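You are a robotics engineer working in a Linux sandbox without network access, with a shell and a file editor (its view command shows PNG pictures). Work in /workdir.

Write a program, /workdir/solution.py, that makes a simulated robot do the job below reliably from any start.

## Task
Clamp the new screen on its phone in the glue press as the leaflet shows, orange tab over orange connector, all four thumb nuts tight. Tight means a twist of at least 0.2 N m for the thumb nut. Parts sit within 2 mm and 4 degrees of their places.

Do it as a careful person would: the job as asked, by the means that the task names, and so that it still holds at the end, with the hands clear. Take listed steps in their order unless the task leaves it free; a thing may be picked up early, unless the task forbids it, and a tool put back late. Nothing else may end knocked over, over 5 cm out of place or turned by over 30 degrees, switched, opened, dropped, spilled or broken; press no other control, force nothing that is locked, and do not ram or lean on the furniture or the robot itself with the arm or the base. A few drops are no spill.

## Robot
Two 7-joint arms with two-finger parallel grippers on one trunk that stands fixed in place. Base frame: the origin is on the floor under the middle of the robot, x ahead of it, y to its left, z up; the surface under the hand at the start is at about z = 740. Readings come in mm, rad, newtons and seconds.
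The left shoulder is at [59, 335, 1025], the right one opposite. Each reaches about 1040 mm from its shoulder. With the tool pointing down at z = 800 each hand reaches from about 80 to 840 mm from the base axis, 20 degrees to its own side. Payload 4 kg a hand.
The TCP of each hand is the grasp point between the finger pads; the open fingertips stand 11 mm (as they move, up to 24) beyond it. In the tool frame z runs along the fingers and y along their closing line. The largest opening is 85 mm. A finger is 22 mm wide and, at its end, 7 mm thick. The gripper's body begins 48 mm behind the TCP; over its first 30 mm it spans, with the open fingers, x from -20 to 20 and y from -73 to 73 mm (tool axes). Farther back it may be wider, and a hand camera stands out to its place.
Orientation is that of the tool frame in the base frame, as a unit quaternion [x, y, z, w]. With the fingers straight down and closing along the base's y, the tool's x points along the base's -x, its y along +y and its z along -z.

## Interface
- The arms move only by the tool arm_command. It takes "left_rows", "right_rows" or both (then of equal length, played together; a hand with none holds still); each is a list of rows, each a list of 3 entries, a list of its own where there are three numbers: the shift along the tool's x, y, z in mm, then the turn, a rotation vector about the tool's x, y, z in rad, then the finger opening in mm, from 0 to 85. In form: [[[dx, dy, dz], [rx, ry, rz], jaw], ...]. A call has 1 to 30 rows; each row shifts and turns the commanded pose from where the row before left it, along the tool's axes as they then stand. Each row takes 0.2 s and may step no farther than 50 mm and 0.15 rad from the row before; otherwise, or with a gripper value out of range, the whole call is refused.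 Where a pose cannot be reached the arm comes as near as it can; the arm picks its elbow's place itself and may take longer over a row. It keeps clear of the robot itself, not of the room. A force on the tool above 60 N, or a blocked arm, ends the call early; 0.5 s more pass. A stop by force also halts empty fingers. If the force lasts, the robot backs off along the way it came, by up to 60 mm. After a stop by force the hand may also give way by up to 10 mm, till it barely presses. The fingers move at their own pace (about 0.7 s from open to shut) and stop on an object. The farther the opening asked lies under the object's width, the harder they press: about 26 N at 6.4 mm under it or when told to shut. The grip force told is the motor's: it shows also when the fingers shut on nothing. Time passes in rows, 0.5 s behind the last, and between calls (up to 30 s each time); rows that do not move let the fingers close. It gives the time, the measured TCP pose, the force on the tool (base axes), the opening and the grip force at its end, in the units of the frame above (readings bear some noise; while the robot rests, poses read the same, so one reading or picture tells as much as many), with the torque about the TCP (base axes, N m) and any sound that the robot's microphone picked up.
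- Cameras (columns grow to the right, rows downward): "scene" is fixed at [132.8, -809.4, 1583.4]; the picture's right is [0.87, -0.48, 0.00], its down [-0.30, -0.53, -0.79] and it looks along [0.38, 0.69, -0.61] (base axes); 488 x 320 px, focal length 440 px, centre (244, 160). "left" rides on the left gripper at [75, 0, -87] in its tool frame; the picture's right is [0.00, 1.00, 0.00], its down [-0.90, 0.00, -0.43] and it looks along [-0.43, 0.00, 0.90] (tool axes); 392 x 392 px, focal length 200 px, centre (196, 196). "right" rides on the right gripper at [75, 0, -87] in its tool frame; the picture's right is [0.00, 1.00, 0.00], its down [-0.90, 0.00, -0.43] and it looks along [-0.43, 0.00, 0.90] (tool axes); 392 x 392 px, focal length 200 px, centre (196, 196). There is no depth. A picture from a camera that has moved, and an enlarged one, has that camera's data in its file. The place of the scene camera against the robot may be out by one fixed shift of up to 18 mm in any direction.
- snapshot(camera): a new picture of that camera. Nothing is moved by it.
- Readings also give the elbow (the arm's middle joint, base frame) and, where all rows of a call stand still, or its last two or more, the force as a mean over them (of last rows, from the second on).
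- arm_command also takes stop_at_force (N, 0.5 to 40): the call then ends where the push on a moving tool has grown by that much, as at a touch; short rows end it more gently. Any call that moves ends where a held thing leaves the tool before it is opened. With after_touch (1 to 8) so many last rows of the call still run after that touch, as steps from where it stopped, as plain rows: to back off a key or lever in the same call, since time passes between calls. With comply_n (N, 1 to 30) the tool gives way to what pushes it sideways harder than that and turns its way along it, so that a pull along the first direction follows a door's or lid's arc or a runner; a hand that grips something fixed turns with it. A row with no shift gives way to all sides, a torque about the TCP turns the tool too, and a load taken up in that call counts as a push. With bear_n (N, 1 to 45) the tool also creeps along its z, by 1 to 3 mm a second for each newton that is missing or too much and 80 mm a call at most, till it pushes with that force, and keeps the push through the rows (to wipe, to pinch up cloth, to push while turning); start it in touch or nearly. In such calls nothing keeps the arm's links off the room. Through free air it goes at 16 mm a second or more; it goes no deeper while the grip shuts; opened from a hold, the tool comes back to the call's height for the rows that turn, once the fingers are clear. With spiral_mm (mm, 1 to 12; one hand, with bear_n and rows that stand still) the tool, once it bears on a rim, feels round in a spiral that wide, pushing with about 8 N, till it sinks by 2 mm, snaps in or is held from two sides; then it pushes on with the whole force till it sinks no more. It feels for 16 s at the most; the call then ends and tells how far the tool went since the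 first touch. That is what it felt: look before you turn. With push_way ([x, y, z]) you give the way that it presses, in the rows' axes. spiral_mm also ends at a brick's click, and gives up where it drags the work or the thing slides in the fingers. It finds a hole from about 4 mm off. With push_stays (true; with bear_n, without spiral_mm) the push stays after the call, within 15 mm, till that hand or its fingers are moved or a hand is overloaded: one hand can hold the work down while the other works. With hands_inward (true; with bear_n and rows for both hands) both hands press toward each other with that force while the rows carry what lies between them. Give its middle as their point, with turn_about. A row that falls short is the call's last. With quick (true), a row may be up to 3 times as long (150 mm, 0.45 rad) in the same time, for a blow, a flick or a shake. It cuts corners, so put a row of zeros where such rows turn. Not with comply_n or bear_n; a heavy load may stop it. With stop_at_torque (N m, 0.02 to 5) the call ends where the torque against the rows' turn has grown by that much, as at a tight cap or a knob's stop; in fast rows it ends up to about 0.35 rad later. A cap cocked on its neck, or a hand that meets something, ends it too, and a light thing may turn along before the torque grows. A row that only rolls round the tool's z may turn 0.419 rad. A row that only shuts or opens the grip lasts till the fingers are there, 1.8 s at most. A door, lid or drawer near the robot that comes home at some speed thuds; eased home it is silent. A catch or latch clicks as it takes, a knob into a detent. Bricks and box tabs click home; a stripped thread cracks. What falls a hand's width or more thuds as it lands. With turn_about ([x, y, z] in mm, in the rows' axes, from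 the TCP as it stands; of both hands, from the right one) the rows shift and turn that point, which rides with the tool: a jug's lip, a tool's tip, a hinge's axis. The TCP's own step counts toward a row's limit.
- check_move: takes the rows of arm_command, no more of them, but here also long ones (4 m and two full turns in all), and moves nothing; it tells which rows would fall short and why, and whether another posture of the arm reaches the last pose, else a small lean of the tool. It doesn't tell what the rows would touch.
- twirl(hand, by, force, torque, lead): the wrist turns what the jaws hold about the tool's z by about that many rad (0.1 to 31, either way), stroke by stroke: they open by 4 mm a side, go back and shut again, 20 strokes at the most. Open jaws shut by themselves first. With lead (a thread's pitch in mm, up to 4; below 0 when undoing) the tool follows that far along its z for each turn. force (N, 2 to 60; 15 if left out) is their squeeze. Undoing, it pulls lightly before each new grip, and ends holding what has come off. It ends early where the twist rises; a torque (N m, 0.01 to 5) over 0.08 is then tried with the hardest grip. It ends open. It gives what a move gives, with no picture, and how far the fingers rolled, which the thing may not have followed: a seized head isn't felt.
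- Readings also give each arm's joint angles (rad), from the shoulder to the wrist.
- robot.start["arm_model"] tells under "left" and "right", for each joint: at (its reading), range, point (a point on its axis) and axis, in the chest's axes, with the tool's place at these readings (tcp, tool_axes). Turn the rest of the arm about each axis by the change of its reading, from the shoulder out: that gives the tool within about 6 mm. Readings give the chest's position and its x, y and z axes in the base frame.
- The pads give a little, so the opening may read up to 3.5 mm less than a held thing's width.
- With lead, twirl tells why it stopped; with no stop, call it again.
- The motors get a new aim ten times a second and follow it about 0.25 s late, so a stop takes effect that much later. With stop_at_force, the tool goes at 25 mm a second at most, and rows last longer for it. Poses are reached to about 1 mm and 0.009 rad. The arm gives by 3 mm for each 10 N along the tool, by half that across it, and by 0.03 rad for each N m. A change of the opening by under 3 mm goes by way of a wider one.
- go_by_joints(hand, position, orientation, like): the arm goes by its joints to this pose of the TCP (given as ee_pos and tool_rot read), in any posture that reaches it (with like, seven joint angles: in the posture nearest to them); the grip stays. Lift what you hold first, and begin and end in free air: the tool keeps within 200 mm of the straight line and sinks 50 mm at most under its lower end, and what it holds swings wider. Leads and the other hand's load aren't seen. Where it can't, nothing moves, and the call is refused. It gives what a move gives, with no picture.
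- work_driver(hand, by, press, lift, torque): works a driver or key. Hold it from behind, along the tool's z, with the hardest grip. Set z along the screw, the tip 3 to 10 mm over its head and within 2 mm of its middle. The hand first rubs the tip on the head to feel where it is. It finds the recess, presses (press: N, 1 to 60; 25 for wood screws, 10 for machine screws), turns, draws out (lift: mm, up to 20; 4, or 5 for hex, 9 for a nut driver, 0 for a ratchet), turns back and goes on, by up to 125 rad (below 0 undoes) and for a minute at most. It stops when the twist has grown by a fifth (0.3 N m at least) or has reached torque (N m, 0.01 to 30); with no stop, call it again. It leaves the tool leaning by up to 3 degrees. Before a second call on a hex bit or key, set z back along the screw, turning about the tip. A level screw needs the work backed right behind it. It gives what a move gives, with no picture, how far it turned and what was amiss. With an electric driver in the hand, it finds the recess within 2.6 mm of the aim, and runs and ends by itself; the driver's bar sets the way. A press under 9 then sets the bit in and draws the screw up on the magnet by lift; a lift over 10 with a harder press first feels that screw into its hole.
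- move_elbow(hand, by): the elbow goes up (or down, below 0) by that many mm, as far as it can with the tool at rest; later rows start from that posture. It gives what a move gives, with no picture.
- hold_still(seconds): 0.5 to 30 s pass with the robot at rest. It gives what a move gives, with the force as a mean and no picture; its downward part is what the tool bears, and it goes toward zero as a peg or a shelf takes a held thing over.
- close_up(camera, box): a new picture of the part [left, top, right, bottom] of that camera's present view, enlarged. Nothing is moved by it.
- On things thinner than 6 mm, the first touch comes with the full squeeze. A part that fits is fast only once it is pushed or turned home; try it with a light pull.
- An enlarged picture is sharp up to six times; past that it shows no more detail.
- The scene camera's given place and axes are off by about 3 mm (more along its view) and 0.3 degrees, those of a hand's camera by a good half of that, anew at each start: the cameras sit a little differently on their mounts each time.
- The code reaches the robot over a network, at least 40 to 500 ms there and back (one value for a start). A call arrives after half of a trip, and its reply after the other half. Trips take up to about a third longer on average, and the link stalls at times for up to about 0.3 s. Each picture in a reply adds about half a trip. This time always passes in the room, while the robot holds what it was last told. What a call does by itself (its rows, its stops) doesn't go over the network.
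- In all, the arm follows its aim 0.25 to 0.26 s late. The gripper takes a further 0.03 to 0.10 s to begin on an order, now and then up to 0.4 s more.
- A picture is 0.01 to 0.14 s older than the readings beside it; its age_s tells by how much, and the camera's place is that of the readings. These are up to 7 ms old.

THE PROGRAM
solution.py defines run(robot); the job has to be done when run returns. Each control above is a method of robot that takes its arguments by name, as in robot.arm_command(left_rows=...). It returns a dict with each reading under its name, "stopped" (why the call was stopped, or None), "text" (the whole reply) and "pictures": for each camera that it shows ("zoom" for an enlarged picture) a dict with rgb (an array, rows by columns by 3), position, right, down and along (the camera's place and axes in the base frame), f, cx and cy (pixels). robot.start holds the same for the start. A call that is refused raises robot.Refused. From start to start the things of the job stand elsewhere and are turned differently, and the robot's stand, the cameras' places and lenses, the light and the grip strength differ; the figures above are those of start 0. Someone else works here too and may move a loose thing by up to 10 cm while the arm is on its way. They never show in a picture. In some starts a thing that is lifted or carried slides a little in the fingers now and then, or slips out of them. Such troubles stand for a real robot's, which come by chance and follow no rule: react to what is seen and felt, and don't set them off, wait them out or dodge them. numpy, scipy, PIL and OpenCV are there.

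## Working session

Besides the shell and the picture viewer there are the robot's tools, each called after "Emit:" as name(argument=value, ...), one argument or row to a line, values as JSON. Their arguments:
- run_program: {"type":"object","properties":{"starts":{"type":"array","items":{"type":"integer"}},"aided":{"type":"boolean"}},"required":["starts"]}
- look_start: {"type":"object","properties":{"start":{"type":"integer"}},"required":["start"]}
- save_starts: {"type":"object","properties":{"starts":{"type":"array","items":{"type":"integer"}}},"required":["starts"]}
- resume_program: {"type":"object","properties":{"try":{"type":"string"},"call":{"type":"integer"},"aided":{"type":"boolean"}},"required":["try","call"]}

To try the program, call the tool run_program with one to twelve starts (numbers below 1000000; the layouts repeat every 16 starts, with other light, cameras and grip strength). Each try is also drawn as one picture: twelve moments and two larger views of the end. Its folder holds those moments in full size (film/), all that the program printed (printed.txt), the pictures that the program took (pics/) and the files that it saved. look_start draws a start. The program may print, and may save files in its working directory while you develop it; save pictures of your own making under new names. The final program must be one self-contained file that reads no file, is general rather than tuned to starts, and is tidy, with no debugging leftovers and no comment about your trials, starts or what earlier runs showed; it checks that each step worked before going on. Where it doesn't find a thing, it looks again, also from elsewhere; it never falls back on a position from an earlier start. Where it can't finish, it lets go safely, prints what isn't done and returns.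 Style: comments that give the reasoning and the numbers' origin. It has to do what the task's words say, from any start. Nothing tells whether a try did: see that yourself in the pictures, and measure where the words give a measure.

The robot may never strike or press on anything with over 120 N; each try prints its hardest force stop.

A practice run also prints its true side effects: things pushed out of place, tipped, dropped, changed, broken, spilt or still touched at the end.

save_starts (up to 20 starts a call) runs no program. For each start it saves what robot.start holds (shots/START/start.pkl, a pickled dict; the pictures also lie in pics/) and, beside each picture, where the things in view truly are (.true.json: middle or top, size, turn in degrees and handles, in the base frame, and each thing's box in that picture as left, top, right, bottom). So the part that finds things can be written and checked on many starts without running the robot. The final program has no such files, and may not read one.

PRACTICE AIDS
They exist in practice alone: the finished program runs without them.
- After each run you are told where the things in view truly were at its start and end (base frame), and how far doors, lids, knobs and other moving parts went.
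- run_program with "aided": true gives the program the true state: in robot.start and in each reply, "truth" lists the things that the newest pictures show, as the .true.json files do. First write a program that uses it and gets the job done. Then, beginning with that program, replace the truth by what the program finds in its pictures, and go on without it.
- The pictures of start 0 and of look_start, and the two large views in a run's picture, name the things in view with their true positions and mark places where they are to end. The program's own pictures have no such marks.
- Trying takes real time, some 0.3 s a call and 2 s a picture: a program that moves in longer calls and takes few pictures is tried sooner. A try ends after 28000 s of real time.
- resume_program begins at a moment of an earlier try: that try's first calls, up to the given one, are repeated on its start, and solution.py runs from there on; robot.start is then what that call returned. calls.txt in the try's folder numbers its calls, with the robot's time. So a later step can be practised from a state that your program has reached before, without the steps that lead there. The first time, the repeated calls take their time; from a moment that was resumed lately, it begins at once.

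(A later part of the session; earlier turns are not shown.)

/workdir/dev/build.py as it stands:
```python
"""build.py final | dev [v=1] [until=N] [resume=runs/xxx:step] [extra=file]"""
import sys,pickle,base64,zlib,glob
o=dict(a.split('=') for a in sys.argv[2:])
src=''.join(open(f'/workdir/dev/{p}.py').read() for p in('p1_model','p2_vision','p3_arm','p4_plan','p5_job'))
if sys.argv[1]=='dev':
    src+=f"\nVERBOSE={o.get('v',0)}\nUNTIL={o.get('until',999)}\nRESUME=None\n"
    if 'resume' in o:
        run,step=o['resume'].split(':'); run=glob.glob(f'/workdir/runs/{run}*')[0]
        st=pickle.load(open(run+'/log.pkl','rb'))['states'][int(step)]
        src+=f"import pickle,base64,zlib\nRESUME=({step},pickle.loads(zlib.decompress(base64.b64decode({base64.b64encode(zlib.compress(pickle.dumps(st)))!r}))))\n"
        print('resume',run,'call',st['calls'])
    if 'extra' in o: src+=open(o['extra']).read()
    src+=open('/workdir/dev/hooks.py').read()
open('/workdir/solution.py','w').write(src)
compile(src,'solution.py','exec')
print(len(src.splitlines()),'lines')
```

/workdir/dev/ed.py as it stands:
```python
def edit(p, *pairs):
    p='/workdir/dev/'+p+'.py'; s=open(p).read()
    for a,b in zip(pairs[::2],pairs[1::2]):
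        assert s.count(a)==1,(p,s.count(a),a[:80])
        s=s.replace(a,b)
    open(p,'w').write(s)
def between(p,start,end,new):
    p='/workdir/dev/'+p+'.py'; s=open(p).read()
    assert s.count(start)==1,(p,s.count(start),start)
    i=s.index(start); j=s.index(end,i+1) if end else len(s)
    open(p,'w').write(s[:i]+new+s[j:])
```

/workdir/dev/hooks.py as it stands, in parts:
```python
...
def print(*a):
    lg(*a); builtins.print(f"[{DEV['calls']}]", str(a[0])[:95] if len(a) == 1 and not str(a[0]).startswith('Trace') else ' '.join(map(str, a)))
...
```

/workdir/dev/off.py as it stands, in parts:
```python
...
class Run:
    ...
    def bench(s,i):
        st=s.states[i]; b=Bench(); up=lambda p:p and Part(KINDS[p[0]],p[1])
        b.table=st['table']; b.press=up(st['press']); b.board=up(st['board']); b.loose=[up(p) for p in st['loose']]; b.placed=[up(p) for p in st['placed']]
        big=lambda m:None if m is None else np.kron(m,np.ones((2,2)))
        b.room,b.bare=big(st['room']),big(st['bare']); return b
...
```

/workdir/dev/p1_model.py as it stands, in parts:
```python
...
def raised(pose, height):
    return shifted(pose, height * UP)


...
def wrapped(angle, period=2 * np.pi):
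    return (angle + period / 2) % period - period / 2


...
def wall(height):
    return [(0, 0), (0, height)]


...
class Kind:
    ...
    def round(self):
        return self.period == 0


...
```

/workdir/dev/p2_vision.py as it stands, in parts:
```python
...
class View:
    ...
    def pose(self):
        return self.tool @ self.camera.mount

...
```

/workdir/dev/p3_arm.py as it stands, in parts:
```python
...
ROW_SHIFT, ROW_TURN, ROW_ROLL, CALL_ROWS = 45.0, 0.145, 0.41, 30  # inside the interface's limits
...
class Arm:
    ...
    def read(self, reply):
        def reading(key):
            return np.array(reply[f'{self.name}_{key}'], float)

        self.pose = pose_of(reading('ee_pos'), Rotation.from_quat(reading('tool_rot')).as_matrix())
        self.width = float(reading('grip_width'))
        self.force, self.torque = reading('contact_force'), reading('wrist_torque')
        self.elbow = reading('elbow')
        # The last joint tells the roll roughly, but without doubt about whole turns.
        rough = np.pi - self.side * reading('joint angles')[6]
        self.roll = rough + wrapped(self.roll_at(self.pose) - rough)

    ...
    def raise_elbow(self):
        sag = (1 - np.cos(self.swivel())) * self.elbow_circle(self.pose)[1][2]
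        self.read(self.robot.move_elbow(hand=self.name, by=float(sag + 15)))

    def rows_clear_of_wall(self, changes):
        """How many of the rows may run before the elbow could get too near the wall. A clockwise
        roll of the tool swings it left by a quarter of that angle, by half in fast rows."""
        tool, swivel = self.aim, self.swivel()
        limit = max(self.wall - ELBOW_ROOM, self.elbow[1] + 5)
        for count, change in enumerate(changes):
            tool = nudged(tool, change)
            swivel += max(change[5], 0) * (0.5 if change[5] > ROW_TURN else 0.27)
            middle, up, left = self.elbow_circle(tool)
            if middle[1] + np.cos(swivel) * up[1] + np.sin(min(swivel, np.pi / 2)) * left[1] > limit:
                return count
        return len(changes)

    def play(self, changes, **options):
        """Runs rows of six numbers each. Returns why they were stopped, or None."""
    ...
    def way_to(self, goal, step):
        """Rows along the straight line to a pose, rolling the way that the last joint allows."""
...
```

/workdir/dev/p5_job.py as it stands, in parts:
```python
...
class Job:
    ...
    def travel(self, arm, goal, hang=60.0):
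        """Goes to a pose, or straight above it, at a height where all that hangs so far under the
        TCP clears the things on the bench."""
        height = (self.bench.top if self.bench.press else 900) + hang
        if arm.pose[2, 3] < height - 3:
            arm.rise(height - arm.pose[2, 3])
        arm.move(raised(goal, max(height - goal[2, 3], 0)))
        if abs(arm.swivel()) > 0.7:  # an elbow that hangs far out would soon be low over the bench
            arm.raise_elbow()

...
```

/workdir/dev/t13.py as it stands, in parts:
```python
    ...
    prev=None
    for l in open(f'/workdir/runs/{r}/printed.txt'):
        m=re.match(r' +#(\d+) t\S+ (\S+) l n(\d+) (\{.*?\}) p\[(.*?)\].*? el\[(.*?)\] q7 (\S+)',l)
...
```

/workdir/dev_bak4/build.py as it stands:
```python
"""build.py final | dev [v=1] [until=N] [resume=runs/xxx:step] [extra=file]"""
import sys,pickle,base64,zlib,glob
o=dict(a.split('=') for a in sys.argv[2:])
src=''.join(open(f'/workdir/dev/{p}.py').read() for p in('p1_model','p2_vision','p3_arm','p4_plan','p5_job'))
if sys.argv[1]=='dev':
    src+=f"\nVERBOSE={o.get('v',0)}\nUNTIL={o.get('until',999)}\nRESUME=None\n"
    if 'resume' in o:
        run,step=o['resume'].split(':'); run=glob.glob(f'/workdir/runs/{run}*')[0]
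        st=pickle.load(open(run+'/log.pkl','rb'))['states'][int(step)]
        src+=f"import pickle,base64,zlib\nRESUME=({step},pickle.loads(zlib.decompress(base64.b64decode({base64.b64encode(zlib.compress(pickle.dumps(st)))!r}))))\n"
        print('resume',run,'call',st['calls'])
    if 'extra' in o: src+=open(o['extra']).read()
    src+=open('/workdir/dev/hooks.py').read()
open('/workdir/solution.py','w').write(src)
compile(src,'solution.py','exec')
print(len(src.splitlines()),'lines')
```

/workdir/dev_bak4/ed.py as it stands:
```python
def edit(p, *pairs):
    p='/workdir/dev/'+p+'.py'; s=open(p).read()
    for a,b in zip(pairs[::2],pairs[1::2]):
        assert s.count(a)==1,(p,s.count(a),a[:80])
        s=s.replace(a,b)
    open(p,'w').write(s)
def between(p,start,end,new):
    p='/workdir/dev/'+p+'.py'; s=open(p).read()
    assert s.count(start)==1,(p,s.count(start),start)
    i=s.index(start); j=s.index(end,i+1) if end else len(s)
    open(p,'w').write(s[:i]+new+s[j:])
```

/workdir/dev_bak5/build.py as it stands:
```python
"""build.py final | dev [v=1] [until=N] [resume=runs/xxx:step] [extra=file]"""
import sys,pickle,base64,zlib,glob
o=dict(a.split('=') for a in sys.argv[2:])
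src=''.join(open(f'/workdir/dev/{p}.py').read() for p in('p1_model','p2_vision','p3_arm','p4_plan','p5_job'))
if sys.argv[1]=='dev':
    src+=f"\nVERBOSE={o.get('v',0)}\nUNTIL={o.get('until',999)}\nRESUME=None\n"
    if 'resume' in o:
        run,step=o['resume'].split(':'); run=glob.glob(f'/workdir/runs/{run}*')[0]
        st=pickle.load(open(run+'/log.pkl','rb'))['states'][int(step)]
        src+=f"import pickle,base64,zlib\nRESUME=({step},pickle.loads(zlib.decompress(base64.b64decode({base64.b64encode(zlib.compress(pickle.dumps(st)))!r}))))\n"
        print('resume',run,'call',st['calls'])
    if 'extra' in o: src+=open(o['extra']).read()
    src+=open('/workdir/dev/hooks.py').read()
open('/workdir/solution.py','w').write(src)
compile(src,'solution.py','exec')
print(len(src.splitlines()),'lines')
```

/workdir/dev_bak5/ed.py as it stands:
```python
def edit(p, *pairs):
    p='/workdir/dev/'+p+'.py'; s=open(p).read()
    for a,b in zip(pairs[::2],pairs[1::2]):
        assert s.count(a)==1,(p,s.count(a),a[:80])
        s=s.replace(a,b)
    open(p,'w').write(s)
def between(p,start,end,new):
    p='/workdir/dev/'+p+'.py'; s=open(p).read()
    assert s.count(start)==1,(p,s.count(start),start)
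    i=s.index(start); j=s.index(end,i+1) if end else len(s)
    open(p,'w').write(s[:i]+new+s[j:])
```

```bash
cd /workdir && cat > /tmp/fk.py <<'E'
import pickle,numpy as np
from scipy.spatial.transform import Rotation as R
np.set_printoptions(precision=0,suppress=True,linewidth=200)
def fk(m,q):
    P=np.array(m['point']+[m['tcp']],float);A=np.array(m['axis'],float)
    for i in range(7):
        r=R.from_rotvec(A[i]*(q[i]-m['at'][i])).as_matrix()
        P[i+1:]=(P[i+1:]-P[i])@r.T+P[i];A[i+1:]=A[i+1:]@r.T
    return P+[0,0,1025]
w=lambda a:(a+np.pi)%(2*np.pi)-np.pi
for n,h in((65,'left'),(1077,'right')):
    s=pickle.load(open(f'shots/{n}/start.pkl','rb'));m=s['arm_model'][h];q=np.array(m['at'])
    l=q.copy();l[:3]=w(l[0]+np.pi),-l[1],w(l[2]+np.pi)
    print(n,l.round(2).tolist())
    for t in np.linspace(0,1,11):
        P=fk(m,q+(l-q)*t);print(P[3],P[5],P[7])
E
python3 /tmp/fk.py; grep -h "wall" runs/01[789]*/log.txt | sed 's/.*wall//' | sort -n | awk '{printf "%d ",$1}'; sed -n 1,290p dev/p2_vision.py
```

```text
65 [-0.74, 0.76, -1.73, 1.48, 0.77, 1.74, 2.26]
[ 278.  516. 1334.] [ 470.  273. 1392.] [ 470.  273. 1083.]
[ 184.  532. 1373.] [ 371.  303. 1481.] [ 448.  304. 1181.]
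[ 103.  507. 1404.] [ 277.  276. 1529.] [ 411.  306. 1252.]
[  52.  454. 1427.] [ 216.  209. 1538.] [ 382.  281. 1287.]
[  39.  390. 1441.] [ 202.  131. 1515.] [ 374.  244. 1284.]
[  63.  335. 1446.] [ 230.   69. 1473.] [ 388.  213. 1249.]
[ 116.  305. 1441.] [ 284.   39. 1426.] [ 411.  201. 1195.]
[ 181.  313. 1428.] [ 346.   48. 1389.] [ 432.  207. 1137.]
[ 239.  359. 1405.] [ 403.   94. 1369.] [ 445.  225. 1092.]
[ 270.  438. 1373.] [ 444.  176. 1372.] [ 452.  252. 1072.]
[ 262.  533. 1334.] [ 454.  291. 1392.] [ 454.  291. 1083.]
1077 [-0.95, 0.46, -1.74, 1.61, 0.45, 1.61, 2.35]
[ 174. -471. 1405.] [ 390. -243. 1420.] [ 391. -242. 1111.]
[ 113. -466. 1420.] [ 330. -243. 1463.] [ 378. -251. 1157.]
[  67. -440. 1431.] [ 282. -217. 1482.] [ 363. -249. 1185.]
[  43. -402. 1439.] [ 257. -176. 1479.] [ 354. -238. 1192.]
[  42. -364. 1444.] [ 258. -135. 1460.] [ 354. -226. 1180.]
[  62. -335. 1446.] [ 278. -107. 1433.] [ 359. -218. 1156.]
[  96. -325. 1444.] [ 309.  -97. 1407.] [ 366. -216. 1127.]
[ 132. -338. 1439.] [ 342. -109. 1388.] [ 371. -220. 1100.]
[ 161. -373. 1431.] [ 368. -142. 1383.] [ 373. -228. 1086.]
[ 171. -425. 1420.] [ 381. -192. 1394.] [ 374. -239. 1088.]
[ 155. -485. 1405.] [ 371. -257. 1420.] [ 372. -256. 1111.]
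496 497 497 497 497 498 498 498 498 498 499 499 499 499 499 500 500 500 543 545 546 546 547 547 547 548 549 549 549 593 595 599 # ------------------------------------------------------------------------------------------------
# Pictures
# ------------------------------------------------------------------------------------------------

def likeness(colour, rgb):
    """How much pixels look like a colour, about 0 to 1. The pixels are scaled so that the bench's
    blue channel is 1. Shares of the channel sum are used, as they hardly depend on the light:
    blue less red is about 0.33 on the bench and the press, 0.2 on the clear plate and 0 on grey."""
    red, green, blue = np.moveaxis(rgb / (rgb.sum(-1, keepdims=True) + 0.05), -1, 0)
    if colour == 'green':
        return ramp(green - np.maximum(red, blue), 0.04, 0.14)
    if colour == 'red':
        return ramp(red - np.maximum(green, blue), 0.18, 0.30)
    if colour == 'yellow':
        return ramp(np.minimum(red, green) - blue, 0.08, 0.20)
    if colour == 'pale':  # only the step from one side of an edge to the other has a meaning
        return (0.4 - (blue - red)) / 0.08
    if colour == 'shaded':  # likewise
        return -np.log(rgb.max(-1) + 0.02) / 0.3
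    # A glossy black wall mirrors the bench, to about 0.25; shadows on the bench have over 0.4.
    bluish = ramp(blue - red, *((0.20, 0.38) if colour == 'glossy' else (0.10, 0.24)))
    if colour == 'blue':
        return bluish
    if colour == 'metal':
        return (1 - bluish) * ramp(rgb.min(-1), 0.15, 0.3)
    grey = (1 - 0.9 * bluish) * ramp(np.ptp(rgb, axis=-1), 0.3, 0.15)
    return grey * ramp(rgb.max(-1), 0.7, 0.35)


def stated_tool(picture):
    """The tool's pose as a picture's data give it; its axes are finer than the readings'."""
    axes = np.stack([picture['right'], picture['down'], picture['along']], 1)
    stated = pose_of(picture['position'], Rotation.from_matrix(axes).as_matrix())
    return stated @ inverse(NOMINAL_MOUNT)


class Camera:
    """A hand camera's calibration."""

    def __init__(self, picture, tool):
        self.mount = NOMINAL_MOUNT
        self.shifts = []
        self.note(picture, tool)
        rgb = picture['rgb'].astype(float)
        bench = rgb[(rgb[..., 2] > 1.6 * rgb[..., 0]) & (rgb[..., 2] > 60)]
        self.level = np.median(bench[:, 2]) if len(bench) else 200.0

    def note(self, picture, tool):
        """The place that a picture states and the TCP's reading differ by a fixed shift of about
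        1 mm. Its median over all pictures so far is taken as the bias."""
        self.shifts.append(stated_tool(picture)[:3, 3] - tool[:3, 3])
        self.bias = np.median(self.shifts, axis=0)


class View:
    """A picture of a hand camera, with what is needed to measure in it."""

    def __init__(self, picture, camera, opening):
        self.camera, self.opening = camera, opening
        self.rgb = picture['rgb'].astype(np.float32) / np.float32(camera.level)
        self.focus = picture['f']
        self.centre = np.array([picture['cx'], picture['cy']]) - 0.5  # pixel middles are at +0.5
        self.stated_tool = stated_tool(picture)
        self.hidden = np.zeros(self.rgb.shape[:2], np.uint8)
        for body in finger_bodies(opening) + [PALM]:
            self.hide(carry(self.tool, body.reshape(-1, 3)))

    @property
    def tool(self):
        return shifted(self.stated_tool, -self.camera.bias)

    @property
    def pose(self):
        return self.tool @ self.camera.mount

    def project(self, points):
        local = carry(inverse(self.pose), points)
        return local[..., :2] / np.maximum(local[..., 2:], 1) * self.focus + self.centre

    def hide(self, points):
        """Leaves out what lies behind the convex body with these corners."""
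        hull = cv2.convexHull(np.clip(self.project(points), -2e4, 2e4).round().astype(np.int32))
        cv2.fillConvexPoly(self.hidden, hull, 1)
        cv2.polylines(self.hidden, [hull], True, 1, 1 + int(self.focus / 150))

    def shows(self, pixels):
        at = [pixels[..., 1], pixels[..., 0]]
        return map_coordinates(self.hidden, at, order=0, mode='constant', cval=1) == 0

    def colours(self, pixels):
        at = [pixels[..., 1], pixels[..., 0]]
        return np.stack([map_coordinates(self.rgb[..., c], at, order=1, mode='nearest')
                         for c in range(3)], -1)


# ------------------------------------------------------------------------------------------------
# Coarse search: the bench as seen from straight above
# ------------------------------------------------------------------------------------------------

MAP_CORNER = np.array([230.0, -480.0])  # with MAP_SIZE: all that the hands reach on the bench
MAP_SIZE = (760, 1120)                  # one cell a millimetre


def look_up(grid, points):
    """The values of a map at base-frame points."""
    rows = np.clip(points[..., 0] - MAP_CORNER[0] + 0.5, 0, MAP_SIZE[0] - 1).astype(np.int32)
    columns = np.clip(points[..., 1] - MAP_CORNER[1] + 0.5, 0, MAP_SIZE[1] - 1).astype(np.int32)
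    return grid[rows, columns]


def map_points(z):
    """The base-frame point of each map cell, on the plane at height z."""
    return np.dstack([np.moveaxis(np.indices(MAP_SIZE), 0, -1) + MAP_CORNER, np.full(MAP_SIZE, z)])


def top_view(views, z):
    """The views laid on the plane at height z; each cell comes from the view most straight over
    it. Cells that no view shows are black, like the floor."""
    rgb = np.zeros(MAP_SIZE + (3,), np.float32)
    best = np.full(MAP_SIZE, np.inf, np.float32)
    rows, columns = np.indices(MAP_SIZE, np.float32, sparse=True)
    on_plane = np.array([[0, 1, MAP_CORNER[0]], [1, 0, MAP_CORNER[1]], [0, 0, z], [0, 0, 1]])
    for view in views:
        lens = np.diag([view.focus, view.focus, 1.0])
        lens[:2, 2] = view.centre
        warp = (lens @ inverse(view.pose)[:3] @ on_plane, MAP_SIZE[::-1])
        hidden = cv2.warpPerspective(view.hidden, *warp, borderValue=1,
                                     flags=cv2.WARP_INVERSE_MAP | cv2.INTER_NEAREST)
        colours = cv2.warpPerspective(view.rgb, *warp, borderMode=cv2.BORDER_REPLICATE,
                                      flags=cv2.WARP_INVERSE_MAP | cv2.INTER_LINEAR)
        x, y = view.pose[:2, 3] - MAP_CORNER
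        offset = np.hypot(rows - x, columns - y)
        better = (hidden == 0) & (offset < best)
        rgb[better], best[better] = colours[better], offset[better]
    return cv2.GaussianBlur(rgb, (0, 0), 0.8)


def wall_in(views, z):
    """The y of the wall on the left: where the blue bench ends. Where the views end sooner, so does
    the answer, which errs on the safe side."""
    blue = likeness('blue', top_view(views, z)) > 0.5
    ends = [row.nonzero()[0].max() for row in blue if row.sum() > 100]
    return MAP_CORNER[1] + np.percentile(ends, 70) if ends else -np.inf


def small_patches(patches, largest):
    """Drops the patches of more than so many square millimetres."""
    _, labels, stats, _ = cv2.connectedComponentsWithStats((patches > 0.4).astype(np.uint8))
    return patches * (stats[labels, cv2.CC_STAT_AREA] < largest)


def search(kind, views, z):
    """Places where a part of this kind may lie on a surface at height z, as (score, pose), the
    best first. The score is the share of its edges that show the right change of colour."""
    rgb = top_view(views, z + kind.size[2] * 0.6)
    colour, spot = kind.spot
    maps = {c: likeness(c, rgb) for c in {colour} | {edges.colour for edges in kind.edges}}
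    patches = maps[colour]
    if kind is PRESS:  # a rivet has 50 square mm; the board and the leaflet are grey too
        patches = small_patches(patches, 200)
    elif colour == 'dark':  # the screen has 5500; the floor is dark too
        patches = small_patches(patches, 9000)
    if kind.round:  # a ring's middle is its hole
        patches = cv2.blur(patches, (11, 11))
    step = 2 if kind.round or kind is PRESS else 5 if kind is BOARD else 3
    starts = np.argwhere(patches[::step, ::step] > 0.4) * step + MAP_CORNER
    if len(starts) == 0:
        return []
    span = 3.0 if kind in (PRESS, PHONE, SCREEN) else 4.5  # from an edge to the pixels compared
    least = 0.45 if kind.round else 0.3  # a glare may wash out half of a large part's edges
    found = []
    for yaw in np.arange(0, kind.period or 1e-3, np.radians(2 if kind is PRESS else 3)):
        turn = rotation(yaw * UP)[:2, :2]
        middles = (starts - turn @ spot).astype(np.float32)
        steps = []
        for edges in kind.edges:
            thin = slice(None, None, 1 + len(edges.points) // 50)
            points, normals = edges.points[thin] @ turn.T, edges.normals[thin] @ turn.T
            inner, outer = [look_up(maps[edges.colour], middles[:, None] + (points + d * normals))
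                            for d in (-span, span)]
            steps.append(np.clip(inner - outer, 0, 1))
        scores = np.hstack(steps).mean(1)
        found += [(scores[i], *middles[i], yaw) for i in np.flatnonzero(scores > least)]
    found = np.array(sorted(found, reverse=True)).reshape(-1, 4)
    places = []
    while len(found) and len(places) < 16:
        score, x, y, yaw = found[0]
        near = np.linalg.norm(found[:, 1:3] - (x, y), axis=1) < 0.8 * kind.size[1]
        # The score has a flat top, so its middle is a better guess than its highest point.
        turns = wrapped(found[:, 3] - yaw, kind.period or 1)
        top = near & (found[:, 0] > score - 0.04) & (abs(turns) < 0.2)
        places.append((score, level_pose(*found[top, 1:3].mean(0), z, yaw + turns[top].mean())))
        found = found[~near]
    return places


# ------------------------------------------------------------------------------------------------
# Fine measurement: fitting a part's edges to close-ups
# ------------------------------------------------------------------------------------------------

@dataclass
class Sighting:
    """Edge points of a part and the pixels at which one view shows them."""
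    view: View
    points: np.ndarray   # in the part's frame
    pixels: np.ndarray
    normals: np.ndarray  # across the edge, in the picture
    scale: np.ndarray    # mm a pixel
    expected: int        # how many points ought to show

    def misses(self, pose):
        """How far, in mm, the edges of a part at this pose lie from those seen."""
        offsets = self.view.project(carry(pose, self.points)) - self.pixels
        return (offsets * self.normals).sum(1) * self.scale


def sight(edges, view, pose, reach):
    """Looks for the edges within reach (mm) of where a part at this pose would have them."""
    eye = carry(inverse(pose), view.pose[:3, 3])
    # Of a wall's corners, the one that the camera sees farthest out makes the outline.
    out, height = np.array(edges.section, float).T
    eye_out = ((eye[:2] - edges.points) * edges.normals).sum(1)
    corner = np.argmax((out - eye_out[:, None]) / (eye[2] - height), axis=1)
    points = np.c_[edges.points + out[corner, None] * edges.normals, height[corner]]
    outward = np.c_[edges.normals, np.zeros(len(points))]
    pixels = view.project(carry(pose, points))
    along = view.project(carry(pose, points + 0.1 * np.cross(UP, outward))) - pixels
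    along /= np.linalg.norm(along, axis=1, keepdims=True) + 1e-9
    across = np.stack([along[:, 1], -along[:, 0]], 1)
    away = view.project(carry(pose, points + 0.1 * outward)) - pixels
    across *= np.sign((away * across).sum(1))[:, None]
    scale = np.linalg.norm(points - eye, axis=1) / view.focus

    # Colour profiles across the edge in half pixels, each the mean of five lines.
    span = max(reach / np.median(scale), 2.0)
    steps = np.arange(-int(2 * span) - 6, int(2 * span) + 7) / 2
    lines = pixels[:, None] + steps[:, None] * across[:, None]
    profile = np.mean([view.colours(lines + d * along[:, None]) for d in (-2, -1, 0, 1, 2)], axis=0)
    clear = view.shows(lines)
    slope = np.linalg.norm(gaussian_filter1d(profile, 1.6, axis=1, order=1), axis=2)
    like = likeness(edges.colour, profile)
    drop = np.clip(np.roll(like, 5, 1) - np.roll(like, -5, 1), 0, 1)
    before, after = np.roll(slope, 1, 1), np.roll(slope, -1, 1)
    usable = ((slope >= before) & (slope > after) & (drop > 0.2) & (slope > 0.006)
              & (abs(steps) <= span) & np.roll(clear, 5, 1) & np.roll(clear, -5, 1))
    merit = usable * np.sqrt(slope) * drop * np.exp(-0.5 * (steps / span) ** 2)
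    best = (np.arange(len(points)), merit.argmax(1))
    seen = merit[best] > 0
    bend = np.maximum(2 * slope[best] - before[best] - after[best], 1e-9)
    peak = steps[best[1]] + 0.25 * (after[best] - before[best]) / bend  # top of the parabola
    due = clear[:, len(steps) // 2 - 5] & clear[:, len(steps) // 2 + 5]
    return Sighting(view, points[seen], (pixels + peak[:, None] * across)[seen], across[seen],
                    scale[seen], int((seen | due).sum()))


def robust_solve(misses, spread, tolerance, start):
    """The small changes that make misses(changes) least. spread is how large each is expected to
    be; misses well over the tolerance hardly count. Neighbouring edge points share their errors,
    so each counts as if it were good to twice the tolerance."""
    x, unit = start / spread, np.eye(len(spread))
    for widen in (4, 2, 1, 1, 1):  # Gauss-Newton steps, with ever less patience for outliers
        now = misses(x * spread)
        slopes = np.stack([(misses((x + 1e-3 * step) * spread) - now) / 1e-3 for step in unit])
        weighted = slopes / (1 + (now / (widen * tolerance)) ** 2) / (2 * tolerance) ** 2
        x = x - np.linalg.solve(weighted @ slopes.T + unit, weighted @ now + x)
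    return x * spread


def fit(kind, views, guess, spread, reach=7.0):
    """Refines a part's pose; spread is the guess's doubt along and about the part's own axes.
    Returns the pose and the share of the visible edges that lie within 0.5 mm or a pixel of it."""
    pose, share = guess, 0.0
    spread = np.array(spread, float)
    if kind.round:
        spread[5] = 1e-6
    for reach in (reach, 0.6 * reach, min(reach, 2.5), 1.2, 0.9):
        sightings = [sight(edges, view, pose, reach) for view in views for edges in kind.edges]
        if sum(len(s.points) for s in sightings) < 12:
            return guess, 0.0

        def misses(change):
            return np.concatenate([s.misses(nudged(guess, change)) for s in sightings])

        change = robust_solve(misses, spread, max(0.12, reach / 8), change_between(guess, pose))
        pose = nudged(guess, change)
        close = abs(misses(change)) < np.concatenate([np.maximum(s.scale, 0.5) for s in sightings])
        share = close.sum() / sum(s.expected for s in sightings)
    return pose, share
```

```bash
cd /workdir && for d in runs/00[5-9]* runs/01[0-8]*; do [ -f $d/printed.txt ] && grep -H -i -E "arm was|not in the fingers|slipped" $d/printed.txt | head -3 | sed 's#runs/##; s#/printed.txt##' | cut -c1-150; done; cat dev/x6.py
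```

```text
005_start0:left go [455. 316. 810.] 0.0 err [ 3.  -3.2 78.3] [ 0.02 -0.02 -0.02] q [-0.77  0.51 -1.14  2.49  1.98  0.61  1.15] stopped in row 1 (left 
005_start0:left go [458.  312.8 880. ] 0.0 err [ 5.  -0.8 14.5] [ 0.03 -0.3  -0.03] q [-0.74  0.52 -1.12  2.15  0.98  0.69  2.15] stopped in row 5 (le
009_start0:  TROUBLE the screen is not in the fingers call 250
009_start0:screen onto the phone: the screen is not in the fingers
009_start0:  TROUBLE the screen is not in the fingers call 281
012_start0:  TROUBLE the press plate is not in the fingers call 185
012_start0:plate onto the studs: the press plate is not in the fingers
014_start13:    #30 t82.5 arm_co l n13 {} p[581.8 320.6 860.1] w70.5 g0.0 F[ 0.   0.2 -0.2] T[0.   0.   0.02] el[ 293.  437. 1358.] q7 1.223 stopped i
014_start13:  TROUBLE the left arm was stopped in row 11 (left hand): the arm was blocked (upper arm on something outside); the commanded pose is now 
014_start13:mould into the press: the left arm was stopped in row 11 (left hand): the arm was blocked (upper arm on something outside); the commanded 
014_start5:  TROUBLE the screen is not in the fingers call 125
014_start5:screen onto the phone: the screen is not in the fingers
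014_start5:  TROUBLE the screen is not in the fingers call 148
016_start16:  TROUBLE the left arm was stopped in row 5 (left hand): the held thing left the tool; the commanded pose is now the measured one call 174
016_start16:lay the screen on the phone: the left arm was stopped in row 5 (left hand): the held thing left the tool; the commanded pose is now the me
016_start16:  TROUBLE the screen is not in the fingers call 197
016_start22:  TROUBLE the left arm was stopped in row 2 (left hand): the held thing left the tool; the commanded pose is now the measured one call 64
016_start22:put the phone into the mould: the left arm was stopped in row 2 (left hand): the held thing left the tool; the commanded pose is now the m
016_start22:  TROUBLE the thumb nut is not in the fingers call 565
016_start23:  TROUBLE the left arm was stopped in row 2 (left hand): the held thing left the tool; the commanded pose is now the measured one call 69
016_start23:put the phone into the mould: the left arm was stopped in row 2 (left hand): the held thing left the tool; the commanded pose is now the m
016_start23:  TROUBLE the screen is not in the fingers call 186
016_start25:  TROUBLE the left arm was stopped in row 6 (left hand): the held thing left the tool; the commanded pose is now the measured one call 42
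016_start25:put the mould into the press: the left arm was stopped in row 6 (left hand): the held thing left the tool; the commanded pose is now the m
016_start25:  TROUBLE the left arm was stopped in row 1 (left hand): the held thing left the tool; the commanded pose is now the measured one call 63
016_start26:  TROUBLE the phone is not in the fingers call 64
016_start26:put the phone into the mould: the phone is not in the fingers
016_start26:  TROUBLE the right arm was stopped in row 2 (right hand): the held thing left the tool; the commanded pose is now the measured one call 1
016_start29:  TROUBLE the rubber buffer has slipped in the fingers call 282
016_start29:put the buffers on the studs: the rubber buffer has slipped in the fingers
017_start35:[86] put the phone into the mould: the left arm was stopped in row 7 (left hand): the held thing lef
017_start35:[158] lay the screen on the phone: the screen is not in the fingers
017_start37:[430] set the nuts on the studs: the right arm was stopped in row 7 (right hand): the held thing left
017_start45:[47] put the mould into the press: the left arm was stopped in row 9 (left hand): the held thing lef
018_start49:[68] put the mould into the press: the mould is not in the fingers
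018_start49:[256] put the plate on the studs: the left arm was stopped in row 2 (left hand): the held thing left 
018_start52:[42] put the mould into the press: the left arm was stopped in row 2 (left hand): the held thing lef
018_start55:[114] lay the screen on the phone: the screen is not in the fingers

# ---- experiment: parts are let fall on their way, to exercise the recovery
X6 = dict(rng=None, seen={})
_bring = Job.bring_over
def bring_over(self, plan, entry):
    arm, kind = plan.arm, plan.part.kind
    if X6['rng'] is None: X6['rng'] = np.random.default_rng(int(abs(self.bench.press.pose[0, 3]) * 1000))
    rng = X6['rng']; key = DEV['step']
    first = key not in X6['seen']; X6['seen'][key] = 1
    if not first or rng.random() > (0.3 if kind.round else 0.5): return _bring(self, plan, entry)
    goal = plan.goal @ plan.hold; height = self.bench.top + plan.hold[2, 3] + 14
    arm.rise(max(height - arm.pose[2, 3], 1))
    rows = arm.way_to(raised(goal, max(height - goal[2, 3], 0)), ROW_SHIFT)
    if rng.random() < 0.25 or arm.rows_clear_of_wall(rows) < len(rows):
        arm.play(rows); arm.set_jaw(kind.grip + 6); where = 'over goal'
    else:
        k = rng.integers(len(rows)); arm.play(rows[:max(k - 8, 0)]); part = rows[max(k - 8, 0):k + 3]; k -= max(k - 8, 0)
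        rep = self.robot.arm_command(**{arm.name + '_rows': [[c[:3].tolist(), c[3:].tolist(), arm.jaw if i < k else kind.grip + 6] for i, c in enumerate(part)]})
        arm.read(rep); arm.aim = arm.pose; arm.jaw = kind.grip + 6; where = f'near {arm.pose[:2, 3].round()}'
    self.carrying = None
    raise Trouble(f'DROP {where}')
Job.bring_over = bring_over
```

```bash
cd /workdir && sed -n 95,335p dev/p1_model.py
```

```text
# ------------------------------------------------------------------------------------------------
# The parts. Outlines were measured in calibrated close-ups, heights by touch. A part's frame has
# its origin in the middle of its underside, x along its length (towards the orange end) and z up.
# ------------------------------------------------------------------------------------------------

@dataclass
class Edges:
    """Points on edges that have one colour on their inner side."""
    colour: str
    points: np.ndarray   # x, y
    normals: np.ndarray  # pointing outward
    section: list        # corners of the wall under these points: (mm outward, z)


def side(colour, start, end, section, pitch=5.0):
    """A straight edge; the inside lies to the left on the way from start to end."""
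    start, end = np.array(start, float), np.array(end, float)
    length = np.linalg.norm(end - start)
    points = np.linspace(start, end, max(3, int(length / pitch) + 1))
    dx, dy = (end - start) / length
    return Edges(colour, points, np.tile([dy, -dx], (len(points), 1)), section)


def joined(pieces):
    return Edges(pieces[0].colour, np.vstack([p.points for p in pieces]),
                 np.vstack([p.normals for p in pieces]), pieces[0].section)


def rectangle(colour, x0, x1, y, section, corner=2.0, pitch=5.0):
    return joined([side(colour, (x0 + corner, -y), (x1 - corner, -y), section, pitch),
                   side(colour, (x1, corner - y), (x1, y - corner), section, pitch),
                   side(colour, (x1 - corner, y), (x0 + corner, y), section, pitch),
                   side(colour, (x0, y - corner), (x0, corner - y), section, pitch)])


def circle(colour, radius, section, count=48, middle=(0, 0)):
    angles = np.arange(count) * 2 * np.pi / count
    normals = np.stack([np.cos(angles), np.sin(angles)], 1)
    return Edges(colour, np.add(middle, radius * normals), normals, section)


def mirrored(edges):
    """The edges and their mirror images in the other three quadrants."""
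    return joined([Edges(edges.colour, edges.points * sign, edges.normals * sign, edges.section)
                   for sign in ((1, 1), (-1, 1), (1, -1), (-1, -1))])


def wall(height):
    return [(0, 0), (0, height)]


def rounded(height, radius, foot=0.0):
    """A wall whose upper edge is rounded."""
    arc = np.linspace(0, np.pi / 2, 5)
    return [(0, foot), *zip(radius * (np.cos(arc) - 1), height + radius * (np.sin(arc) - 1))]


def printed(z):
    return [(0, z)]


@dataclass(eq=False)
class Kind:
    """What is known beforehand about one sort of part."""
    name: str
    size: tuple            # length, width, height
    edges: list
    spot: tuple            # colour and x, y of a patch from which the search for it starts
    period: float = np.pi  # it is the same after this turn; 0 for a round part
    grip: float = 0.0      # width between the fingers
    tips: float = 0.0      # height of the fingertips over its underside when it is gripped
    posts: tuple = ()      # x, y, radius and top of round things that stand on it

    @property
    def round(self):
        return self.period == 0


QUADRANTS = [(1, 1), (-1, -1), (1, -1), (-1, 1)]  # crosswise, the order for tightening

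# The press's frame lies in the top of its base, with x along the phone.
BASE_HEIGHT = 12.0
STUDS = [(44.0 * a, 46.5 * b) for a, b in QUADRANTS]
RIVETS = [(77.0 * a, 55.0 * b) for a, b in QUADRANTS]
STUD_HEIGHT, SHOULDER_HEIGHT, GUIDE_HEIGHT = 49.1, 22.0, 4.0
BOARD_HEIGHT, PEDESTAL_HEIGHT = 5.7, 12.7  # the parts board, and its rests for phone and screen
MOULD_FLOOR, PHONE_FLOOR = 5.5, 7.3
KNOB_TOP = 32.0
PITCH = 1.0  # M6 thread

RIVET_EDGES = joined([circle('metal', 3.9, printed(0.4), 16, rivet) for rivet in RIVETS])
PRESS = Kind('press', (174, 130, 0), spot=('metal', RIVETS[0]),
             edges=[RIVET_EDGES, rectangle('shaded', -87, 87, 65, printed(0), 8, 12)],
             posts=tuple((*stud, *post) for stud in STUDS
                         for post in ((3, STUD_HEIGHT), (6, SHOULDER_HEIGHT))))
BOARD = Kind('parts board', (160, 270, BOARD_HEIGHT), spot=('metal', (65, 120)),
             edges=[rectangle('metal', -80, 80, 135, wall(BOARD_HEIGHT), 8, 12)])
MOULD = Kind('mould', (126, 60, 9.5), spot=('green', (0, 0)), grip=60, tips=1.5, edges=[
    mirrored(side('green', (38, 29.9), (2, 29.9), wall(5))),
    mirrored(side('green', (57, 29.9), (45, 29.9), wall(8.5), 4)),
    mirrored(side('green', (62.9, 1), (62.9, 5), wall(5))),
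    mirrored(side('green', (62.9, 13), (62.9, 25), wall(5) + [(-1.2, 8.5)], 4))])
PHONE = Kind('phone', (116, 52, 8.6), spot=('yellow', (47, 0)), period=2 * np.pi, grip=52, tips=1.8,
             edges=[rectangle('yellow', 39.65, 53.8, 9.0, printed(PHONE_FLOOR), pitch=2.5),
                    rectangle('shaded', -19.85, 33.9, 20.0, printed(PHONE_FLOOR)),
                    rectangle('green', -49.75, -24.0, 20.0, printed(PHONE_FLOOR), pitch=4)])
TAB_EDGES = rectangle('yellow', 43.7, 56.1, 9.05, printed(2.7), pitch=2)
SCREEN = Kind('screen', (112.6, 48.6, 2.6), spot=('yellow', (50, 0)), period=2 * np.pi, grip=48.6,
              tips=-0.4, edges=[
                  TAB_EDGES,
                  mirrored(side('shaded', (51, 24.3), (2, 24.3), printed(2.6))),
                  mirrored(side('shaded', (56.1, 12), (56.1, 20), printed(2.6), 2.5)),
                  side('shaded', (-56.1, 9), (-56.1, -9), printed(2.6), 3)])
# In the phone, the gap round the screen is as dark as its glass; only the tab shows its place.
TAB = Kind('tab', SCREEN.size, [TAB_EDGES], SCREEN.spot, SCREEN.period)
PAD = Kind('pressure pad', (112, 48, 9), spot=('red', (0, 0)), grip=48, tips=2.0,
           edges=[rectangle('red', -56, 56, 24, rounded(9, 2), 5, 4)])
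# The plate is gripped by its knob, whose head is 26 mm wide and stands 16 to 32 mm high.
PLATE = Kind('press plate', (132, 120, 8), spot=('dark', (0, 0)), grip=26, tips=12.0,
             posts=((0, 0, 13, KNOB_TOP),),
             edges=[rectangle('pale', -66, 66, 60, rounded(8, 1.6), 4),
                    circle('dark', 12.7, [(0, 16), (0, 30.2)], 24)])
BUFFER = Kind('rubber buffer', (18, 18, 10), spot=('yellow', (0, 0)), period=0, grip=18, tips=1.8,
              edges=[circle('yellow', 8.95, wall(9.8))])
# The nut's head has twelve sides, 26 mm across the corners, and stands on a neck 4 mm high.
NUT = Kind('thumb nut', (26, 26, 14), spot=('dark', (0, 0)), period=0, grip=26, tips=2.5,
           edges=[circle('glossy', 12.65, [(0, 4.2), (0, 13.7)])])

NEEDED = {MOULD: 1, PHONE: 1, SCREEN: 1, PAD: 1, PLATE: 1, BUFFER: 4, NUT: 4}  # in leaflet order
# The heights of their undersides over the press's base.
PHONE_LEVEL, SCREEN_LEVEL, PAD_LEVEL, PLATE_LEVEL, BUFFER_LEVEL, NUT_LEVEL = np.cumsum(
    [MOULD_FLOOR, PHONE_FLOOR] + [kind.size[2] for kind in (SCREEN, PAD, PLATE, BUFFER)])


@dataclass(eq=False)
class Part:
    kind: Kind
    pose: np.ndarray

    @property
    def top(self):
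        posts = [self.pose[2, 3] + top for *_, top in self.kind.posts]
        return max([*self.corners()[:, 2], *posts])

    def corners(self, margin=0.0):
        """The corners of a box round the part."""
        length, width, height = self.kind.size
        return carry(self.pose, [(a * (length / 2 + margin), b * (width / 2 + margin), z)
                                 for a, b in QUADRANTS for z in (0, height)])

    def astray(self, pose):
        """How far, at most, a corner lies from where this pose has it, as seen from above."""
        offsets = self.corners() - Part(self.kind, pose).corners()
        return np.hypot(offsets[:, 0], offsets[:, 1]).max()

    def beside(self, points):
        """How far points lie outside the part's outline (below 0: inside), and how far over it."""
        local = carry(inverse(self.pose), points)
        length, width, height = self.kind.size
        if self.kind.round:
            return np.hypot(local[..., 0], local[..., 1]) - length / 2, local[..., 2] - height
        out = abs(local[..., :2]) - (length / 2, width / 2)
        return (np.linalg.norm(np.maximum(out, 0), axis=-1) + np.minimum(out.max(-1), 0),
                local[..., 2] - height)

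    def clearance(self, points):
        """How near the points come to the part, if within 8 mm. Heights count fourfold, being
        known that much better than places."""
        points = points[points[:, 2] < self.top + 2]
        if len(points) == 0:
            return 8.0
        aside, over = self.beside(points)
        gaps = [np.maximum(aside, 4 * over).min()]
        local = carry(inverse(self.pose), points)
        for x, y, radius, top in self.kind.posts:
            aside = np.hypot(local[:, 0] - x, local[:, 1] - y) - radius
            gaps.append(np.maximum(aside, 4 * (local[:, 2] - top)).min())
        return min(gaps)


# ------------------------------------------------------------------------------------------------
# The hand, in the tool's frame
# ------------------------------------------------------------------------------------------------

TOOL_DOWN = np.diag([-1.0, 1.0, -1.0])
CAMERA_PITCH = np.arctan2(0.43, 0.9028)
NOMINAL_MOUNT = pose_of((75, 0, -87.5), np.array([
    [0, 1, 0], [-np.cos(CAMERA_PITCH), 0, -np.sin(CAMERA_PITCH)],
    [-np.sin(CAMERA_PITCH), 0, np.cos(CAMERA_PITCH)]]).T)
FINGER_HALF_WIDTH, FINGER_THICKNESS = 11.0, 7.3


def tip_reach(opening):
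    """How far the fingertips stand beyond the TCP. They swing on a link 57.5 mm long, whose end
    stands 37 mm out when they are open: 10.8 mm then, 23.9 mm when they are shut."""
    return 10.8 + np.sqrt(57.5 ** 2 - (37 - (85 - opening) / 2) ** 2) - 44.0


def prism(x_range, outline):
    """The 2 x 2 x 2 corners of a body with a four-sided outline in y and z."""
    return np.array([[(x, y, z) for y, z in outline] for x in x_range], float).reshape(2, 2, 2, 3)


def block(x_range, y_range, z_range):
    return prism(x_range, list(product(y_range, z_range)))


def finger_bodies(opening):
    """The pad, its carrier and the links of both fingers."""
    tip, face = tip_reach(opening), opening / 2
    one = [block((-FINGER_HALF_WIDTH, FINGER_HALF_WIDTH), (face, face + FINGER_THICKNESS),
                 (tip - 38, tip)),
           prism((-13.5, 13.5), [(face + 3, tip - 48), (face + 6, tip - 19),
                                 (face + 28, tip - 48), (face + 12, tip - 19)]),
           prism((-20, 20), [(7, -78), (face + 2, tip - 39), (70, -78), (face + 31, tip - 46)])]
    return one + [body * (1, -1, 1) for body in one]


PALM = block((-20, 20), (-45, 45), (-78, -48))
HOUSING = block((-40, 40), (-45, 45), (-140, -78))
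CAMERA_BODY = block((50, 105), (-25, 25), (-118, -78))
HAND_CORNERS = np.reshape(finger_bodies(85) + [HOUSING, CAMERA_BODY], (-1, 3))


def filled(body, pitch):
    """Points all through a body, no farther apart than the pitch."""
    for axis in range(3):
        first, last = np.moveaxis(body, axis, 0)
        count = int(np.ceil(np.linalg.norm(last - first, axis=-1).max() / pitch)) + 1
        body = np.linspace(first, last, count, axis=axis)
    return body.reshape(-1, 3)


@lru_cache(maxsize=None)
def hand_points(opening, shut):
    """Points of the hand as it shuts from one opening to another."""
    fingers = [filled(body, 6) for width in (opening, shut) for body in finger_bodies(width)]
    return np.vstack(fingers + [filled(body, 20) for body in (PALM, HOUSING, CAMERA_BODY)])
```

```bash
cd /workdir && rm -rf dev_bak6 && cp -r dev dev_bak6 && python3 - <<'E'
import sys; sys.path.insert(0,'/workdir/dev')
from ed import *
edit('p3_arm', """        self.elbow = reading('elbow')
""", """        self.elbow, self.joints = reading('elbow'), reading('joint angles')
""", "self.side * reading('joint angles')[6]", "self.side * self.joints[6]",
"""    def rows_clear_of_wall(self, changes):
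""", """    def usual_joints(self):
        \"\"\"Turned half round and bent backwards, a shoulder or a wrist holds the tool just the
        same, but soon meets a joint's limit. These are the angles with that undone.\"\"\"
        joints = self.joints.copy()
        for three in (joints[:3], joints[4:]):
            if abs(three[0]) > 2:
                three[:] = wrapped(three * (1, -1, 1) + (np.pi, 0, np.pi))
        return joints

    def unmirror(self):
        \"\"\"Goes into the usual posture, high over the bench and with the elbow off the wall.\"\"\"
        if np.array_equal(self.usual_joints(), self.joints):
            return
        self.play(self.way_to(raised(self.aim, max(1050 - self.aim[2, 3], 1)), ROW_SHIFT))
        self.raise_elbow()
        with suppress(self.robot.Refused):  # it is tried again before the next way
            self.read(self.robot.go_by_joints(
                hand=self.name, position=self.pose[:3, 3].tolist(), like=self.usual_joints().tolist(),
                orientation=Rotation.from_matrix(self.pose[:3, :3]).as_quat().tolist()))
            self.aim = self.pose

    def rows_clear_of_wall(self, changes):
""")
edit('p5_job', """        height = (self.bench.top if self.bench.press else 900) + hang
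""", """        height = (self.bench.top if self.bench.press else 900) + hang
        if not self.carrying:
            arm.unmirror()
""")
E
sed -n 1,22p dev/p1_model.py
cat > dev/x7.py <<'E'

# ---- experiment: mirror the wrists at the start
_init = Job.__init__
def __init__(self, robot):
    _init(self, robot)
    if all(a.joints[1] > 0 for a in self.arms):
        for arm in self.arms:
            arm.play([np.zeros(6)])
            like = arm.joints.copy(); like[4:] = wrapped(like[4:] * (1, -1, 1) + (np.pi, 0, np.pi))
            try:
                rep = robot.go_by_joints(hand=arm.name, position=arm.pose[:3, 3].tolist(), like=like.tolist(), orientation=Rotation.from_matrix(arm.pose[:3, :3]).as_quat().tolist())
                arm.read(rep); arm.aim = arm.pose; print(f'{arm.name} {like} -> {arm.joints}')
            except robot.Refused as e: builtins.print('refused', like, e)
Job.__init__ = __init__
_unm = Arm.unmirror
def unmirror(self):
    j = self.joints; _unm(self)
    if j is not self.joints: builtins.print(self.name, 'unmirror', j, '->', self.joints, self.elbow)
Arm.unmirror = unmirror
E
```

```text
"""Clamp a new screen on its phone in the glue press.

The leaflet's order is: mould, phone, screen, pressure pad, press plate, four rubber buffers,
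four thumb nuts. The hand cameras first survey the bench and are calibrated on the press. Each
part is then looked at closely, gripped, measured in the fingers, lowered by feel and looked at
again in its place. Last, the nuts are tightened crosswise against the wrist's torque reading.

Lengths are in mm, angles in rad, forces in N. A pose is a 4 x 4 matrix in the base frame.
"""
from dataclasses import dataclass
from functools import lru_cache
from itertools import product

import cv2
import numpy as np
from scipy.ndimage import gaussian_filter1d, map_coordinates
from scipy.optimize import linprog
from scipy.spatial.transform import Rotation


class Trouble(Exception):
    """A step has gone wrong; the bench has to be looked over before it is tried again."""
```

```bash
cd /workdir && python3 - <<'E'
import sys; sys.path.insert(0,'/workdir/dev')
from ed import *
edit('p1_model', "from dataclasses import dataclass\n", "from contextlib import suppress\nfrom dataclasses import dataclass\n")
E
python3 dev/build.py dev v=1 until=0 extra=dev/x7.py
```

```text
2012 lines
```

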